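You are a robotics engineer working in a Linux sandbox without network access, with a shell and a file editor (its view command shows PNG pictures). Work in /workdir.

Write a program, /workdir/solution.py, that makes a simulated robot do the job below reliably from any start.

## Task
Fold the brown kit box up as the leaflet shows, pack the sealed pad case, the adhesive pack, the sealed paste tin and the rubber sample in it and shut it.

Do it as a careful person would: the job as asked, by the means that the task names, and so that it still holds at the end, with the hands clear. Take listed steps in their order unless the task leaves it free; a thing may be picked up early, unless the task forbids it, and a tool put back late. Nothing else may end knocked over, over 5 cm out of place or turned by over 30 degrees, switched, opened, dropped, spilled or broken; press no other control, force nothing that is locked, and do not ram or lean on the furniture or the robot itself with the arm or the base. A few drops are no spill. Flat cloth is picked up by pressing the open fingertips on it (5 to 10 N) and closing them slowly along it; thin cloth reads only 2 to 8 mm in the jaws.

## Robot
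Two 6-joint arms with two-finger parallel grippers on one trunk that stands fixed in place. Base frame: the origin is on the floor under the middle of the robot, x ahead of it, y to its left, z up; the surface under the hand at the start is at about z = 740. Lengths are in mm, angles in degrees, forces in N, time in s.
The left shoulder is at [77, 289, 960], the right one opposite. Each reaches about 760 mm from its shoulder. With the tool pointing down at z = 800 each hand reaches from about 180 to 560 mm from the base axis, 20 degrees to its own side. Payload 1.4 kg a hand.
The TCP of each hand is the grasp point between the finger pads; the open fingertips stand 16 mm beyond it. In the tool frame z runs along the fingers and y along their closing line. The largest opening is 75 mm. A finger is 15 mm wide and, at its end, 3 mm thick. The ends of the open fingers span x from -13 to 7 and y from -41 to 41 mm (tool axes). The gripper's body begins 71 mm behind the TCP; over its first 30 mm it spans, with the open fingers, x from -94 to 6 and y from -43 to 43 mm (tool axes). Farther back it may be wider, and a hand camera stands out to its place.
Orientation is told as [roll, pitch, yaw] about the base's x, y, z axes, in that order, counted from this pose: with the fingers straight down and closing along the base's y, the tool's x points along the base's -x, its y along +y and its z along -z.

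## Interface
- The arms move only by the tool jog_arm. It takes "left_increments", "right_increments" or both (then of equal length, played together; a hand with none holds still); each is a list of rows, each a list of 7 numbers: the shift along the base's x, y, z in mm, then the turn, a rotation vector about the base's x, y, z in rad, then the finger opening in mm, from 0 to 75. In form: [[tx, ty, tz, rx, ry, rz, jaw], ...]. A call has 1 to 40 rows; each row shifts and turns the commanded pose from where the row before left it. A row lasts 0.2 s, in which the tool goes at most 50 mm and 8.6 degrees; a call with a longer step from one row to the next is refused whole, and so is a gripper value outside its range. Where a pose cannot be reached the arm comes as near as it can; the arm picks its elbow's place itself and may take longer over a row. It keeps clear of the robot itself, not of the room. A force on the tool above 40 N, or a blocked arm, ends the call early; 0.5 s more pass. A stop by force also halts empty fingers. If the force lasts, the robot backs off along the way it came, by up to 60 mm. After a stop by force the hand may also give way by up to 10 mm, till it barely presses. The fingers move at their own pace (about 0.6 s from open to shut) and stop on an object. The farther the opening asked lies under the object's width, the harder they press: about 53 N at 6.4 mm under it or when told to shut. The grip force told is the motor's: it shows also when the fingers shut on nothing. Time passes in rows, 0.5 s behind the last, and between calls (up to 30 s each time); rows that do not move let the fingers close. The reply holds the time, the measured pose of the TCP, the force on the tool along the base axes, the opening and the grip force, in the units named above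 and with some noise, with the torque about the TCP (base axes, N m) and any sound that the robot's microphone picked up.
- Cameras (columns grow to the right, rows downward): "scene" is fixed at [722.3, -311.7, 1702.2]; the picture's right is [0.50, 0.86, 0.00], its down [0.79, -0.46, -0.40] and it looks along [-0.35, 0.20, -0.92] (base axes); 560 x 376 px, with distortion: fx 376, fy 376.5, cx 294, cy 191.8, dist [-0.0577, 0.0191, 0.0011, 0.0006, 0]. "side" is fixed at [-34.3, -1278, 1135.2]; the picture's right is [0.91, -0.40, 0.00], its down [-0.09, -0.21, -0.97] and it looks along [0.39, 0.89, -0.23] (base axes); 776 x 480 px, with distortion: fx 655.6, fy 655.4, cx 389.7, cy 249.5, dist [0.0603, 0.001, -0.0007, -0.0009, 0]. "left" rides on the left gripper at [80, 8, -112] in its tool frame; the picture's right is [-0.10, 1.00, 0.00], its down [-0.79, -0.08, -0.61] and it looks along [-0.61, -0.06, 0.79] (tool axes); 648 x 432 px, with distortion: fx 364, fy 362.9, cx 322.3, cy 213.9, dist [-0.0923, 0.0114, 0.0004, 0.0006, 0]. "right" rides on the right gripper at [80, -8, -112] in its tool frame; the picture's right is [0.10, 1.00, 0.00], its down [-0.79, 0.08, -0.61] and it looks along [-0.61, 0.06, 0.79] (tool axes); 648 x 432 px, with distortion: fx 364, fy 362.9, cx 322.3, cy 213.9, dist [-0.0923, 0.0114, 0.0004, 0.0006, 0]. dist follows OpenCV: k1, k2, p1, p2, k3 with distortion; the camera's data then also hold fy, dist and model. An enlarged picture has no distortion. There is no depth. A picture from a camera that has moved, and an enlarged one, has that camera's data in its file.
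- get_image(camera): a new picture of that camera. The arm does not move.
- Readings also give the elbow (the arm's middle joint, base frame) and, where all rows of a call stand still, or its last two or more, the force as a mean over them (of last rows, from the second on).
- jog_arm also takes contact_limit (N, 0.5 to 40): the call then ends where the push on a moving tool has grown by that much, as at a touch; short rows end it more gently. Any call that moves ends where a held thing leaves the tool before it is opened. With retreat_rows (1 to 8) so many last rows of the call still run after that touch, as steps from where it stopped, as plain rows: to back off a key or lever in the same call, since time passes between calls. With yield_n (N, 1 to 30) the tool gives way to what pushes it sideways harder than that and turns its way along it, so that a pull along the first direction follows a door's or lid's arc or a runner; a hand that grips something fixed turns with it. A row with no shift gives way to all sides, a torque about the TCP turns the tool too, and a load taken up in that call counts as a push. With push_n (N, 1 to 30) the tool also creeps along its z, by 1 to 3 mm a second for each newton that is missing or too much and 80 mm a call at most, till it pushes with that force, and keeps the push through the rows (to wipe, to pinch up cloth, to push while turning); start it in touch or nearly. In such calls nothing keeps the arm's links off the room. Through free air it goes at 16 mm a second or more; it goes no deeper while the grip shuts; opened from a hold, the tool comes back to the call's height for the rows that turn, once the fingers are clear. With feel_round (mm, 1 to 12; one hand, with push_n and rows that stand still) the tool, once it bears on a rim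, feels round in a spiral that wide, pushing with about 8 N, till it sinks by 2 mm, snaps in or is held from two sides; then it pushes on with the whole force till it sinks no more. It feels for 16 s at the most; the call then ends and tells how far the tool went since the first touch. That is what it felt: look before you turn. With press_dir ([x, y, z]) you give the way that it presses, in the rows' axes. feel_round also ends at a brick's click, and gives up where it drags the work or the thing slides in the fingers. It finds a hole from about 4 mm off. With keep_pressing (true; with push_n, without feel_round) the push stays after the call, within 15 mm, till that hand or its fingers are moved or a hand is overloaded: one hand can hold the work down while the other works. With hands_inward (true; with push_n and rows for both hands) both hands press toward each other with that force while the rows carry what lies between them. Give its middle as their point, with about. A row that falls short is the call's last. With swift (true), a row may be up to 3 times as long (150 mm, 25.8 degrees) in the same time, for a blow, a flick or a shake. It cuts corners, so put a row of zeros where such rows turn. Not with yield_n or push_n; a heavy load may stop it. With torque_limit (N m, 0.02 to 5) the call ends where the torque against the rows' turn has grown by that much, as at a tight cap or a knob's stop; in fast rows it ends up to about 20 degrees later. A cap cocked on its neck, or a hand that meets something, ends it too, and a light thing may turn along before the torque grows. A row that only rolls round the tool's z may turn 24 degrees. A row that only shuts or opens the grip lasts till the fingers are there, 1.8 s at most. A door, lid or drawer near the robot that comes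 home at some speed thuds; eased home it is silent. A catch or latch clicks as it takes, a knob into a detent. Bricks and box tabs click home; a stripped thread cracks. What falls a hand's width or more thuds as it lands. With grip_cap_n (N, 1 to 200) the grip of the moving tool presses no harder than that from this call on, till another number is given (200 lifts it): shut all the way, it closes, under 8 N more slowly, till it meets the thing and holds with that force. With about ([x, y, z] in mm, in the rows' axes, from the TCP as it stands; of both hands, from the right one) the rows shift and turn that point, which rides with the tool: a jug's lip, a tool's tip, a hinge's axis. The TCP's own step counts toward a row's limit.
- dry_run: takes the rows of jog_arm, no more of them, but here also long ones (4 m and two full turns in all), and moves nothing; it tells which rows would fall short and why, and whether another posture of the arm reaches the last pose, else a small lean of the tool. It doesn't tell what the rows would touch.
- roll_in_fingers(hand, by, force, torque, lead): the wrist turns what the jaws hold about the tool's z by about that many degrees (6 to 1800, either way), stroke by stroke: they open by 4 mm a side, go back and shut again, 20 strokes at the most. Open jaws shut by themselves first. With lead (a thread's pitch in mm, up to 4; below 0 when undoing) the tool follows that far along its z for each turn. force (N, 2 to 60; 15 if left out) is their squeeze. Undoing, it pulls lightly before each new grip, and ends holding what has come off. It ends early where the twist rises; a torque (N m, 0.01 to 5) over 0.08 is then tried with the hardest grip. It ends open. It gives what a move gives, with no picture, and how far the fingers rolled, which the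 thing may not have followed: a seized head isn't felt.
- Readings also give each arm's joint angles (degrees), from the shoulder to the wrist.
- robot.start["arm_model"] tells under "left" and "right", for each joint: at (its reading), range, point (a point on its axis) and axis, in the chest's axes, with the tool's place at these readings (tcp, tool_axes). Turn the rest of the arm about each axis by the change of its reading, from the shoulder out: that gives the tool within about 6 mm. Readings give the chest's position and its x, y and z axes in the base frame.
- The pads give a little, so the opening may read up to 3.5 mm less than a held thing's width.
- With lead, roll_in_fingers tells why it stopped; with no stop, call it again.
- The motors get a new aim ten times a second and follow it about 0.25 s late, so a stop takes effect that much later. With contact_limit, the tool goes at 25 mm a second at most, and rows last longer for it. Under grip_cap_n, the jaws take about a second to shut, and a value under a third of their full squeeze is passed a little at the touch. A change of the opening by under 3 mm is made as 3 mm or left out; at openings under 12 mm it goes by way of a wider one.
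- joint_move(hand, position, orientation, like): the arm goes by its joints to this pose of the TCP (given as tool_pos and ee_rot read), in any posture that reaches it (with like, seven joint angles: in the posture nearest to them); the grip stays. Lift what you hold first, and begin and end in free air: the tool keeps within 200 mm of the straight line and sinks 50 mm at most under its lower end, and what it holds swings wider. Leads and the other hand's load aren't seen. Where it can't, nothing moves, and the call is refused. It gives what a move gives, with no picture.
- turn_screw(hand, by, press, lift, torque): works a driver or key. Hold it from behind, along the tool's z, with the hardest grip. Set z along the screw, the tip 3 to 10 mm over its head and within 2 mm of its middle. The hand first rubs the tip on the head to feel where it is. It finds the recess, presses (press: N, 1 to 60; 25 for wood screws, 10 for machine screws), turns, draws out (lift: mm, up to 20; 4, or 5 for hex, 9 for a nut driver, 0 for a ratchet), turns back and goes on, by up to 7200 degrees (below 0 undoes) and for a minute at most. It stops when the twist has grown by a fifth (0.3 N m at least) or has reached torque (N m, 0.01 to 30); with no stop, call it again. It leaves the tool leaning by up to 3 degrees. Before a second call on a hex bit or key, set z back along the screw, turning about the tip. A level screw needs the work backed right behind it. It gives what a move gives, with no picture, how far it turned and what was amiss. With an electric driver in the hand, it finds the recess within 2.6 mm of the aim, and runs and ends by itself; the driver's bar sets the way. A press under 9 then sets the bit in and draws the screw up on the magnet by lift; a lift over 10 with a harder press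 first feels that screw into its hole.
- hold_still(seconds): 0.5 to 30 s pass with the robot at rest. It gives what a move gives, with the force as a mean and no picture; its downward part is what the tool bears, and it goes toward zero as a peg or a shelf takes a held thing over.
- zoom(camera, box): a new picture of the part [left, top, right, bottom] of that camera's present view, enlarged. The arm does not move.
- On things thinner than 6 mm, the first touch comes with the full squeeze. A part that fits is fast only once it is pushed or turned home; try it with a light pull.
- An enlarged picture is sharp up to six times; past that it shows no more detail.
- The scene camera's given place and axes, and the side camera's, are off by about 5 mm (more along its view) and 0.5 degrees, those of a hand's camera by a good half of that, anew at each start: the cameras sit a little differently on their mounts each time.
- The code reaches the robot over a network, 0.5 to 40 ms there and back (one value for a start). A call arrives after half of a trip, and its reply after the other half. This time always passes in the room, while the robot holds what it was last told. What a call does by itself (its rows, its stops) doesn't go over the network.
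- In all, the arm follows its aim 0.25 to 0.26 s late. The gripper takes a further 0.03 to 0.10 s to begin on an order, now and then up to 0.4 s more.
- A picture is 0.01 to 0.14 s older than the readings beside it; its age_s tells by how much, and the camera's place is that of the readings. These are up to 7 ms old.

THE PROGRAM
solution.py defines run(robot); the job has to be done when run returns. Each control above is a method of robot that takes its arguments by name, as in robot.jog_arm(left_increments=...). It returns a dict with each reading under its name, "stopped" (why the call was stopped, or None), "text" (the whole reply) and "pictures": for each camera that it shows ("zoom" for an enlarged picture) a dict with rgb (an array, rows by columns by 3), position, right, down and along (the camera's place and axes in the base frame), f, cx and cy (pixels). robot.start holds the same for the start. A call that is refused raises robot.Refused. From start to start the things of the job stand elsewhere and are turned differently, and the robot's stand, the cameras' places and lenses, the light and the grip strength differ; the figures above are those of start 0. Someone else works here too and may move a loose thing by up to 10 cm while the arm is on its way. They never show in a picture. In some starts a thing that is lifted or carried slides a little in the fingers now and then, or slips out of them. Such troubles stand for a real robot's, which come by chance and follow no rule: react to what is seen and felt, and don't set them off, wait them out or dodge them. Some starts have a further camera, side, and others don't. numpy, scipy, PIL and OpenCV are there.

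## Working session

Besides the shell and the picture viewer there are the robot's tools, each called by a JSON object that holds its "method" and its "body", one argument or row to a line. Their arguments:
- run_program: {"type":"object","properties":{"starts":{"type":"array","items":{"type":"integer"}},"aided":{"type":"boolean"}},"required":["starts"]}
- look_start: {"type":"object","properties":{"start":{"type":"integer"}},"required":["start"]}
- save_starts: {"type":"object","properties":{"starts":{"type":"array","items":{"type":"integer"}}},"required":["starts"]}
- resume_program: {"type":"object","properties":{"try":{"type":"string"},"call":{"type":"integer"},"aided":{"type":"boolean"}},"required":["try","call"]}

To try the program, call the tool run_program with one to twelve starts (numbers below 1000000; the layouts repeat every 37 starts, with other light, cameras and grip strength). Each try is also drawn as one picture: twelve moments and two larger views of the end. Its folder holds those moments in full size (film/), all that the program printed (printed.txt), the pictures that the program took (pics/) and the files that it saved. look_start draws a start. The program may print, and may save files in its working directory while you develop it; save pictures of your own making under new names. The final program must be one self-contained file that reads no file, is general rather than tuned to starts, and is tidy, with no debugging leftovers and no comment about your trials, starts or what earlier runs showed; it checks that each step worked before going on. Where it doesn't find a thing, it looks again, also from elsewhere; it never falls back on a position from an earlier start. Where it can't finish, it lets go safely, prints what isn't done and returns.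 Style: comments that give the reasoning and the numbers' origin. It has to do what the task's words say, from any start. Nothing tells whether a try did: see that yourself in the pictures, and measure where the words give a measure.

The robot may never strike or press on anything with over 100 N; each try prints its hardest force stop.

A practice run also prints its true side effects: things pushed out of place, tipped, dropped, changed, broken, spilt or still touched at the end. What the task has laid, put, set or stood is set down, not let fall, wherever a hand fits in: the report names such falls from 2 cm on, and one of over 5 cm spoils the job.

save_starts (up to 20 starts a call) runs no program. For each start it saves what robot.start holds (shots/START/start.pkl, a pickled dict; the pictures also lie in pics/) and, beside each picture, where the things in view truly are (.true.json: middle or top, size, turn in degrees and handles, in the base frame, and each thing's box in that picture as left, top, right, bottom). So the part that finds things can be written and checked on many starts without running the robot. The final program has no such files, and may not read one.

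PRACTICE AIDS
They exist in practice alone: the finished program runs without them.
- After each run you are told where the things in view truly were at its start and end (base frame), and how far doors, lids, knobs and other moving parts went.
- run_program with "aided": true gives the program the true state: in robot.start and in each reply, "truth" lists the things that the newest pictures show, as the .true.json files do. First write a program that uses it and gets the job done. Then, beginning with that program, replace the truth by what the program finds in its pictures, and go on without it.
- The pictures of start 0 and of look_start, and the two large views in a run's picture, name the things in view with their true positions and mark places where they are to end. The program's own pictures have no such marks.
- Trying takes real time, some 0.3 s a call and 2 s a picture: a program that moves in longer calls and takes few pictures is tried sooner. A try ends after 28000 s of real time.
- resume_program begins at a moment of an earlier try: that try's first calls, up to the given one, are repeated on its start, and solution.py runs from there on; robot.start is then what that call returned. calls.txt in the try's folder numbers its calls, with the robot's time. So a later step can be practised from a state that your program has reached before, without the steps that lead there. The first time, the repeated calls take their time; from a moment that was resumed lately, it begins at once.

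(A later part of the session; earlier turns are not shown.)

```bash
cd /workdir; wc -l src/*.py; ls runs | tail -5
```

```text
run067: LATCHED (stays 90/69/111 with no hands) with deep wedge r=17, 16N push -> hand drops to z~4, then jaws to 11
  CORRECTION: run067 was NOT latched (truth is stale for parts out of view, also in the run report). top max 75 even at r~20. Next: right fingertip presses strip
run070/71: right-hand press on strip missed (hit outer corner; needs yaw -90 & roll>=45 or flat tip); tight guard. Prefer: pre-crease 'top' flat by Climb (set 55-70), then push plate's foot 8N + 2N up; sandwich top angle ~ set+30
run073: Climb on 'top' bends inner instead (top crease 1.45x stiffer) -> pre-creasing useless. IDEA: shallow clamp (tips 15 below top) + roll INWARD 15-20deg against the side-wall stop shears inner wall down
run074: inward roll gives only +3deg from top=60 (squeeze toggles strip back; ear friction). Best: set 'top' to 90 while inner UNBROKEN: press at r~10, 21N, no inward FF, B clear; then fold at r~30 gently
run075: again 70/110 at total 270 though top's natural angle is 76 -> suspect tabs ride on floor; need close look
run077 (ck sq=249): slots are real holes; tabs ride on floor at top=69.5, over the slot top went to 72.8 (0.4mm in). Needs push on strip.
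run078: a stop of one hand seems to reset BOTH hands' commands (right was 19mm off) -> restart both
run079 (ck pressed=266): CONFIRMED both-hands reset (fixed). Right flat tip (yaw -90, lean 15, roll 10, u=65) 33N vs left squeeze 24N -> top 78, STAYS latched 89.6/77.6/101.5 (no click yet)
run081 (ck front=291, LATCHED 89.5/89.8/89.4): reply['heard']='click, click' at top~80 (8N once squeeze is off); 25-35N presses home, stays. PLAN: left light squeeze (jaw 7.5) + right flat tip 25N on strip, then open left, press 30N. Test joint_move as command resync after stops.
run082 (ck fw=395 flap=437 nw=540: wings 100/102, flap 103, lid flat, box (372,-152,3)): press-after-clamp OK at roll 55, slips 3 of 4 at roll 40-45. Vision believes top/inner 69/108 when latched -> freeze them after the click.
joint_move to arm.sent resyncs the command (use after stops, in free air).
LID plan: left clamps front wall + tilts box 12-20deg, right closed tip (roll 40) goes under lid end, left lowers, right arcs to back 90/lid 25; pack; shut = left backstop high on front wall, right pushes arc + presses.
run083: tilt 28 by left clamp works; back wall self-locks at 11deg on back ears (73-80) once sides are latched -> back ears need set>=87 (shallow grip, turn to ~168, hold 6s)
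  172 src/1_kin.py
  100 src/2_box.py
  162 src/3_plan.py
  268 src/4a_see.py
   95 src/4b_things.py
  228 src/5_ctl.py
   76 src/6_job.py
  290 src/7_pinch.py
   74 src/8_ears.py
   89 src/9_front.py
   51 src/9b_lid.py
 1605 total
080_start33
081_start33
082_start33
083_start33
084_start33
```

```bash
cd /workdir
cat src/1_kin.py src/2_box.py src/3_plan.py
```

```text
"""Folds the kit box, packs the four things in it and shuts it.

Lengths are in mm, angles in degrees, forces in N, moments in N mm.
"""
from collections import namedtuple
from copy import deepcopy
from itertools import product

import cv2
import numpy as np
from scipy.optimize import least_squares
from scipy.spatial.transform import Rotation

HANDS = ('left', 'right')
SIDE = {'left': 1, 'right': -1}
OTHER = {'left': 'right', 'right': 'left'}
TABLE = 740.
EX, EY, UP = np.eye(3)


class Trouble(Exception):
    """A step that cannot be done or did not work."""


# ---------------------------------------------------------------- geometry

def sin(a):
    return np.sin(np.radians(a))


def cos(a):
    return np.cos(np.radians(a))


def atan(y, x):
    return np.degrees(np.arctan2(y, x))


def wrap(a):
    return (a + 180) % 360 - 180


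def dot(a, b):
    return np.einsum('...i,...i->...', a, b)


def norm(v):
    return np.sqrt(dot(v, v))


def cross(a, b):
    return a[..., [1, 2, 0]] * b[..., [2, 0, 1]] - a[..., [2, 0, 1]] * b[..., [1, 2, 0]]


def turn(vector):
    """Rotation matrix of a rotation vector given in degrees."""
    return Rotation.from_rotvec(vector, degrees=True).as_matrix()


def turn_of(R):
    return Rotation.from_matrix(R).as_rotvec(degrees=True)


DOWN = np.diag([-1., 1., -1.])    # tool axes at roll = pitch = yaw = 0


def tool(yaw, tilt=0., toward=0.):
    """Tool axes with the fingers leaning by `tilt` so that they point toward that azimuth."""
    return turn(tilt * np.array([sin(toward), -cos(toward), 0])) @ turn(yaw * UP) @ DOWN


# ---------------------------------------------------------------- the arms
# Link sizes follow from robot.start["arm_model"]. All poses below are those of the point
# between the fingertips, 16 mm beyond the TCP.

TIP = np.array([0, 0, 16.])
WRIST = np.array([-44, 0, -182.4])
UPPER, FORE, LINK, CRANK = 264., 252.2, 74., 13.77
Q_LOW = np.array([-148, -88, CRANK + 4, -88, -88, -118])
Q_HIGH = np.array([148, 118, 175, 88, 88, 118])


def shoulder(hand):
    return np.array([60, 300. * SIDE[hand], 960])


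def ik(hand, p, R):
    """Joint angles for poses, and how much reach is left."""
    w = p + R @ WRIST - shoulder(hand)
    az = atan(w[..., 1], w[..., 0])
    e = np.stack([cos(az), sin(az), 0 * az], -1)
    z = R[..., 2]
    pitch = atan(dot(z, e), z[..., 2]) % 360
    r, h = dot(w, e) - 20 - LINK * sin(pitch), w[..., 2] - LINK * cos(pitch)
    bend = np.degrees(np.arccos(np.clip((r * r + h * h - UPPER ** 2 - FORE ** 2) / (2 * UPPER * FORE), -1, 1)))
    j2 = atan(r, h) - atan(FORE * sin(bend), UPPER + FORE * cos(bend))
    j5 = np.degrees(np.arcsin(np.clip(dot(z, cross(UP, e)), -1, 1)))
    x0 = e * cos(pitch)[..., None] - UP * sin(pitch)[..., None]
    j6 = atan(dot(R[..., 0], cross(z, x0)), dot(R[..., 0], x0))
    q = np.stack([-SIDE[hand] * az, j2, bend + CRANK, pitch - j2 - bend - CRANK, j5, j6], -1)
    return q, UPPER + FORE - np.hypot(r, h)


def fk(hand, q):
    """Pose for joint angles, with a point on each joint's axis and that axis."""
    j1, j2, j3, j4, j5, j6 = np.moveaxis(np.asarray(q)[..., None], -2, 0)
    e = cos(j1) * EX - SIDE[hand] * sin(j1) * EY
    n = cross(UP, e)

    def along(a):
        return e * sin(a) + UP * cos(a)

    base = shoulder(hand) + 0 * e
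    elbow = base + 20 * e + UPPER * along(j2)
    fourth = elbow + FORE * along(j2 + j3 - CRANK)
    wrist = fourth + LINK * along(j2 + j3 + j4)
    z = along(j2 + j3 + j4) * cos(j5) + n * sin(j5)
    x0 = along(j2 + j3 + j4 + 90)
    x = x0 * cos(j6) + cross(z, x0) * sin(j6)
    R = np.stack([x, cross(z, x), z], -1)
    points = np.stack([base, base + 20 * e, elbow, fourth, wrist, wrist], -2)
    axes = np.stack([0 * e - SIDE[hand] * UP, n, n, n, -x0, z], -2)
    return wrist - R @ WRIST, R, points, axes


# The joints are springs with dry friction and some play (N m/rad and degrees, from comparing
# commands, readings and pictures).
STIFF = np.array([80, 80, 80, 10, 10, 10.])
DRAG_UP = np.array([.28, 1.3, .6, .7, .72, .58])
DRAG_DOWN = np.array([.3, 1.2, 1.2, .72, .72, .72])
LASH = np.array([.17, .09, .04, .07, .1, .12])
SAG = np.array([0, .04, .07, .1, .1, 0])        # degrees per N m of gravity
DROOP = np.array([0, 0, 0, .1, .1, .4])         # play that gravity takes up
MASS = np.array([0, 1.2, 1., .45, .4, .65])

# What differs from start to start, with its spread: the joints' zeros (6), the camera's place and
# turn on its mount (3 + 3), the arm's place and turn on the trunk (3 + 3).
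CAL_SPREAD = np.r_[.6, .6, .6, 3.5, 3.5, 3.5, 3, 3, 3, .3, .3, .3, 14, 8, 8, .7, 1, .3]


def sag(hand, q):
    """How far gravity bends the links past the motors' readings."""
    p, R, P, A = fk(hand, q)
    centres = np.concatenate([P[..., :1, :], (P[..., 1:4, :] + P[..., 2:5, :]) / 2,
                              (P[..., 4, :] + 20 * R[..., 2])[..., None, :], (p + R @ [-40, 0, -96])[..., None, :]], -2)
    outboard = np.triu(np.ones((6, 6))) * MASS
    lever = outboard @ centres - outboard.sum(1)[:, None] * P
    torque = 9.81e-3 * (lever[..., 0] * A[..., 1] - lever[..., 1] * A[..., 0])
    return SAG * torque + DROOP * np.tanh(torque / .05)


def play(lag):
    return -LASH * np.clip(lag / [.25, 1, .6, .6, .6, .5], -1, 1)


def true_pose(hand, q, cal):
    p, R = fk(hand, q + cal[:6])[:2]
    foot, B = shoulder(hand) - 40 * UP, turn(cal[15:])
    return foot + (p - foot) @ B.T + cal[12:15], B @ R


def link_angles(hand, p, R, cal):
    foot, B = shoulder(hand) - 40 * UP, turn(cal[15:])
    q, slack = ik(hand, foot + (p - cal[12:15] - foot) @ B, B.T @ R)
    return q - cal[:6], slack


def give(hand, q, wrench):
    """How far past q the joints must be aimed for the tip to exert this force and moment."""
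    p, _, P, A = fk(hand, q)
    moment = cross(p[..., None, :] - P, wrench[..., None, :3]) + wrench[..., None, 3:]
    return np.degrees(dot(A, moment) / 1000 / STIFF)


# ---------------------------------------------------------------- the box
# Box frame: origin on the table under the floor's middle, u across the blank (away from the robot),
# v along it toward the front wall. The outline was measured in pictures of the flat blank.

Panel = namedtuple('Panel', 'parent pivot axis outline')
CARD = 3.


def make_panels():
    def both(half):
        return half + [(-u, v) for u, v in half[::-1]]

    panels = {
        'floor': (None, (0, 0), (1, 0), both([(91.5, -86.5), (91.5, 86.5)])),
        'front': ('floor', (0, 86.5), (1, 0), both([(92.7, 86.5), (92.7, 139.5)])),
        'top': ('front', (0, 139.5), (1, 0), both([(88.9, 139.5), (88.5, 146.3)])),
        'inner': ('top', (0, 146.3), (1, 0),
                  both([(88.5, 146.3), (85.7, 196.7), (67.5, 196.7), (65.7, 199.5), (35, 199.5), (33.2, 196.7)])),
        'back': ('floor', (0, -86.5), (-1, 0), both([(91.7, -139.8), (91.7, -86.5)])),
        'lid': ('back', (0, -139.8), (-1, 0), both([(88, -302.8), (88, -139.8)])),
        'flap': ('lid', (0, -302.8), (-1, 0), both([(70.6, -347.8), (82.2, -302.8)])),
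    }
    wall = [(91.5, -83.5), (144.3, -83.5), (144.3, 83.5), (91.5, 83.5)]
    ear = [(94.8, 83.3), (142.5, 83.3), (142.5, 122.7), (132.4, 142.7), (94.8, 142.7)]
    wing = [(88, -296.3), (131.8, -279), (131.8, -195.5), (123.5, -178), (114.3, -163.5), (105, -154),
            (96, -147.5), (88, -146.5)]
    for name, s in (('near', -1), ('far', 1)):
        def mirrored(outline, t=1):
            return [(s * u, t * v) for u, v in outline][::s * t]

        panels[name] = ('floor', (s * 91.5, 0), (0, -s), mirrored(wall))
        panels[name + ' front ear'] = (name, (s * 118.6, 83.3), (1, 0), mirrored(ear))
        panels[name + ' back ear'] = (name, (s * 118.6, -83.3), (-1, 0), mirrored(ear, -1))
        panels[name + ' wing'] = ('lid', (s * 87, -237), (0, -s), mirrored(wing))
    return {name: Panel(parent, np.array([*pivot, CARD / 2]), np.array([*axis, 0.]), np.array(outline, float))
            for name, (parent, pivot, axis, outline) in panels.items()}


PANELS = make_panels()
HINGES = list(PANELS)[1:]
SLOTS = [np.array([(s * 32, 77.4), (s * 32, 82), (s * 68.7, 82), (s * 68.7, 77.4)][::s]) for s in (1, -1)]


def half_planes(outline):
    hull = cv2.convexHull(outline.astype(np.float32))[:, 0].astype(float)
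    edge = np.roll(hull, -1, 0) - hull
    normal = np.c_[edge[:, 1], -edge[:, 0]] / norm(edge)[:, None]
    return normal, dot(normal, hull)


BOUNDS = {name: half_planes(panel.outline) for name, panel in PANELS.items()}


class Box:
    """Where the box is (x, y, yaw), how far each crease is folded, and how far it is tipped over its front edge."""

    def __init__(self, pose, angles=None, tilt=0.):
        self.pose, self.tilt = np.array(pose, float), tilt
        self.angles = dict.fromkeys(HINGES, 0.) | (angles or {})
        level = turn(self.pose[2] * UP)
        self.axes = level @ turn(-tilt * EX) if tilt else level
        self.origin = np.array([*self.pose[:2], TABLE]) + 88 * (level - self.axes)[:, 1]

    def point(self, *uvz):
        return self.origin + self.axes @ uvz

    def local(self, points):
        return (points - self.origin) @ self.axes

    def folded(self, angles):
        return Box(self.pose, self.angles | angles, self.tilt)

    def frames(self):
        """For each panel the turn and shift that take its points from the flat blank to the base frame."""
        frames = {'floor': (self.axes, self.origin)}
        for name in HINGES:
            parent, pivot, axis, _ = PANELS[name]
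            Rp, tp = frames[parent]
            R = Rp @ turn(np.asarray(self.angles[name], float)[..., None] * axis)
            frames[name] = R, tp + Rp @ pivot - R @ pivot
        return frames

    def crease(self, name):
        """Middle of a crease, and its axis."""
        parent, pivot, axis, _ = PANELS[name]
        R, t = self.frames()[parent]
        return t + R @ pivot, R @ axis

    def distances(self, points):
        """For each panel, how far the points (poses x points x 3) are from it, at least."""
        out = {}
        for name, (R, t) in self.frames().items():
            flat = (points - t[..., None, :]) @ R
            normal, offset = BOUNDS[name]
            beside = (flat[..., :2] @ normal.T - offset).max(-1)
            above = np.abs(flat[..., 2] - CARD / 2) - CARD / 2
            out[name] = np.hypot(np.maximum(beside, 0), np.maximum(above, 0))
        return out


# ---------------------------------------------------------------- room for the arms

# A key pose of a hand: tip, tool axes, finger opening, and the force and moment that it exerts.
# `folds` names the creases that this move changes, with their angles at this key.
Key = namedtuple('Key', 'p R jaw wrench folds', defaults=(np.zeros(6), {}))


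def wrench_at(force, lever=np.zeros(3)):
    return np.r_[force, cross(lever, force)]


def finger_balls():
    """A finger is a flat wedge: straight on the camera's side, sloping at 45 degrees on the other."""
    balls = []
    for depth in (1.3, 6, 11, 16, 22, 28, 35, 43, 52, 64):
        r = np.interp(depth, [0, 28, 52, 64], [2.5, 7.5, 18, 24]) / 2
        back = np.interp(depth, [0, 28, 52, 64], [-7, -33, -57, -88]) + 1.4 * r
        balls += [(x, r, -depth, r) for x in np.linspace(back, 6 - r, int((6 - r - back) / max(1.6 * r, 7)) + 2)]
    return np.array(balls)


FINGER = finger_balls()
FINGERS = 2 * len(FINGER)
PALM = np.array([(x, y, -91, 14) for x in (-6, -31, -56, -81) for y in (-31, 0, 31)]
                + [(-44, 0, z, 30) for z in (-121, -151, -182, -196)]
                + [(82, 0, -131, 22), (50, 0, -134, 10), (20, 0, -134, 10)])
RADII = np.r_[FINGER[:, 3], FINGER[:, 3], PALM[:, 3], 34, 34, 34, 36, 36, np.full(8, 36)]


def arm_balls(hand, q, jaw):
    """Centres of the balls that fill the fingers, the hand and the forearm; and the joints' points."""
    p, R, P, A = fk(hand, q)
    finger = FINGER[:, :3] + jaw[:, None, None] / 2 * EY
    own = np.concatenate([finger, finger * [1, -1, 1], np.broadcast_to(PALM[:, :3], (len(q), len(PALM), 3))], 1)
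    links = [P[:, 4] - 30 * A[:, 4], P[:, 4] - 58 * A[:, 4], (P[:, 4] + P[:, 3]) / 2 - 45 * A[:, 4],
             P[:, 3] - 12 * A[:, 3], P[:, 3] + 12 * A[:, 3]]
    links += [P[:, 3] + (P[:, 2] - P[:, 3]) * t for t in np.linspace(.12, 1, 8)]
    return np.concatenate([p[:, None] + own @ np.swapaxes(R, 1, 2), np.stack(links, 1)], 1), P


# The robot's own guard is coarser than that: it keeps the two wrists' joints 150 mm apart, and the
# arms 42 mm ahead of the platform under the trunk (both found with dry_run).
GUARD_RADII = np.r_[72, 72, np.full(6, 53), 50]


def guard_balls(balls, P):
    fore = [P[:, 3] + (P[:, 2] - P[:, 3]) * t for t in np.linspace(.2, 1, 6)]
    return np.stack([P[:, 4], P[:, 3], *fore, balls[:, FINGERS + 16]], 1)


def platform_gap(balls):
    out = np.stack([balls[..., 0] - 192, np.abs(balls[..., 1]) - 424, np.abs(balls[..., 2] - 825) - 45], -1)
    return norm(np.maximum(out, 0)) + np.minimum(out.max(-1), 0) - RADII


def between(keys, step, step_turn, step_force=np.inf):
    """The keys with poses put in between, as one Key of arrays. The first key is left out."""
    p, R, jaw, wrench = (np.array([key[i] for key in keys], float) for i in range(4))
    spin = turn_of(R[1:] @ np.swapaxes(R[:-1], 1, 2))
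    counts = np.ceil(np.max([norm(np.diff(p, axis=0)) / step, norm(spin) / step_turn,
                             norm(np.diff(wrench[:, :3], axis=0)) / step_force], 0) + 1e-6).astype(int)
    i = np.repeat(np.arange(len(counts)), counts)
    t = np.concatenate([np.arange(1, n + 1) / n for n in counts])

    def blend(values):
        return (values[i].T * (1 - t) + values[i + 1].T * t).T

    names = {name for key in keys for name in key.folds}
    folds = {name: blend(np.array([key.folds.get(name, np.nan) for key in keys])) for name in names}
    return Key(blend(p), turn(spin[i] * t[:, None]) @ R[i], blend(jaw), blend(wrench), folds)


# The x of the bench's front edge and of the leaflet's foot, and the y beyond which the tube rack stands.
Bench = namedtuple('Bench', 'edge back right')


class Room:
    """What is known of the bench, and how well a move fits in it."""

    def __init__(self, arms):
        self.arms = arms
        self.box = self.bench = None
        self.things = {}
        self.why = {}

    def parked(self, hand):
        return self.arms[hand].shape(PARK[hand])

    def clutter_gap(self, balls):
        """The leaflet leans back from its foot; it is 330 mm tall and ends 580 mm to the left of the
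        rack, which is 135 mm tall."""
        x, y, z = np.moveaxis(balls - TABLE * UP, -1, 0)
        leaflet = np.max([(self.bench.back - x) * cos(12) + z * sin(12), z - 330, y - self.bench.right - 580], 0)
        rack = np.maximum(y - self.bench.right, z - 135)
        gap = np.minimum(leaflet, rack)
        for thing in self.things.values():
            gap = np.minimum(gap, thing.distance(balls))
        return gap - RADII

    def margin(self, hand, keys, touch=(), need=-np.inf, other=None, box=None):
        """The least room (mm; a joint's degree counts as 2) along the keys. The fingers may touch the
        panels named. The check stops as soon as the room is under `need`."""
        arm, path = self.arms[hand], between([keys[0], *keys], 15, 12)
        q, slack = link_angles(hand, path.p, path.R, arm.cal)
        aim = q + give(hand, q + arm.cal[:6], path.wrench)
        return self.margin_of_joints(hand, q, aim, path, touch, need, other, box, slack)

    def margin_of_joints(self, hand, q, aim, path, touch=(), need=-np.inf, other=None, box=None, slack=np.inf):
        arm, box = self.arms[hand], box or self.box
        both = np.concatenate([q, aim])
        why = self.why = {'reach': np.min(slack) - 4, 'joints': 2 * np.minimum(both - Q_LOW, Q_HIGH - both).min() - 5}
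        if min(why.values()) < need:
            return min(why.values())
        aimed, P = arm_balls(hand, aim, path.jaw)
        why['platform'] = platform_gap(aimed).min()
        why['strain'] = 112 - norm(fk(hand, aim)[0] - fk(hand, q)[0]).max()    # more counts as a blocked arm
        balls = arm.placed(arm_balls(hand, q + arm.cal[:6], path.jaw)[0])
        height = balls[..., 2] - RADII - TABLE
        why['table'] = height[:, FINGERS:].min() - 6
        why['clutter'] = self.clutter_gap(balls).min()
        if min(why.values()) < need:
            return min(why.values())
        other_balls, other_guard = other or self.arms[OTHER[hand]].shape()
        why['guard'] = (norm(guard_balls(aimed, P)[:, :, None] - other_guard) - GUARD_RADII[:, None] - GUARD_RADII).min()
        near = norm(other_balls - balls.mean((0, 1))) < norm(balls - balls.mean((0, 1))).max() + 100
        if near.any():
            why['arm'] = (norm(balls[:, ::2, None] - other_balls[near]) - RADII[::2, None] - RADII[near]).min() - 10
        folds = {name: np.where(np.isnan(a), box.angles[name], a) for name, a in path.folds.items()}
        for name, distance in box.folded(folds).distances(balls).items():
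            gap = distance - RADII
            why[name] = gap[:, FINGERS:].min() - 4 if name in touch else min(gap[:, FINGERS:].min() - 4, 2 * gap.min() - 4)
        return min(why.values())

    def places(self):
        """Poses to which the box could be slid: well on the bench, clear of leaflet and rack, and as far
        to the left as the things there allow, or part of that way."""
        frames = Box([0, 0, 0], self.box.angles).frames()
        rims = np.concatenate([MARK_PLACE[MARK_PANEL == i] @ R.T + t for i, (R, t) in enumerate(frames.values())])
        things = np.concatenate([thing.rim() for thing in self.things.values()] + [np.full((1, 3), 1e4)])
        for yaw in (0, -12, 10):
            rim = rims @ turn(yaw * UP).T
            apart = (things[:, None] - rim[rim[:, 1] > 0]).reshape(-1, 3)
            nearest = self.bench.edge + 50 + max(0, -220 * sin(yaw))
            for x in np.arange(self.bench.back - 10 - rim[:, 0].max(), max(nearest, 320), -20):
                left = min(apart[np.abs(apart[:, 0] - x) < 10, 1].min(initial=np.inf) - 5, self.bench.right + 500)
                right = self.bench.right - 10 - rim[:, 1].min()
                yield from (np.array([x, y, yaw]) for y in np.arange(left, right, -50))


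def best(options, margin_of, floor=-np.inf, enough=8.):
    """Of (cost, choice) the choice with most room less its cost, and that score, if it is over `floor`.
    Room beyond `enough` is no gain; the model is a little stout, so 4 mm less than none will do."""
    chosen, score = None, floor
    for cost, choice in sorted(options, key=lambda option: option[0]):
        if enough - cost <= score:
            break
        margin = margin_of(choice, max(min(score + cost, (score + cost) / 4), -4))
        if margin > -4 and min(margin, 4 * margin, enough) - cost > score:
            chosen, score = choice, min(margin, 4 * margin, enough) - cost
    return chosen, score
```

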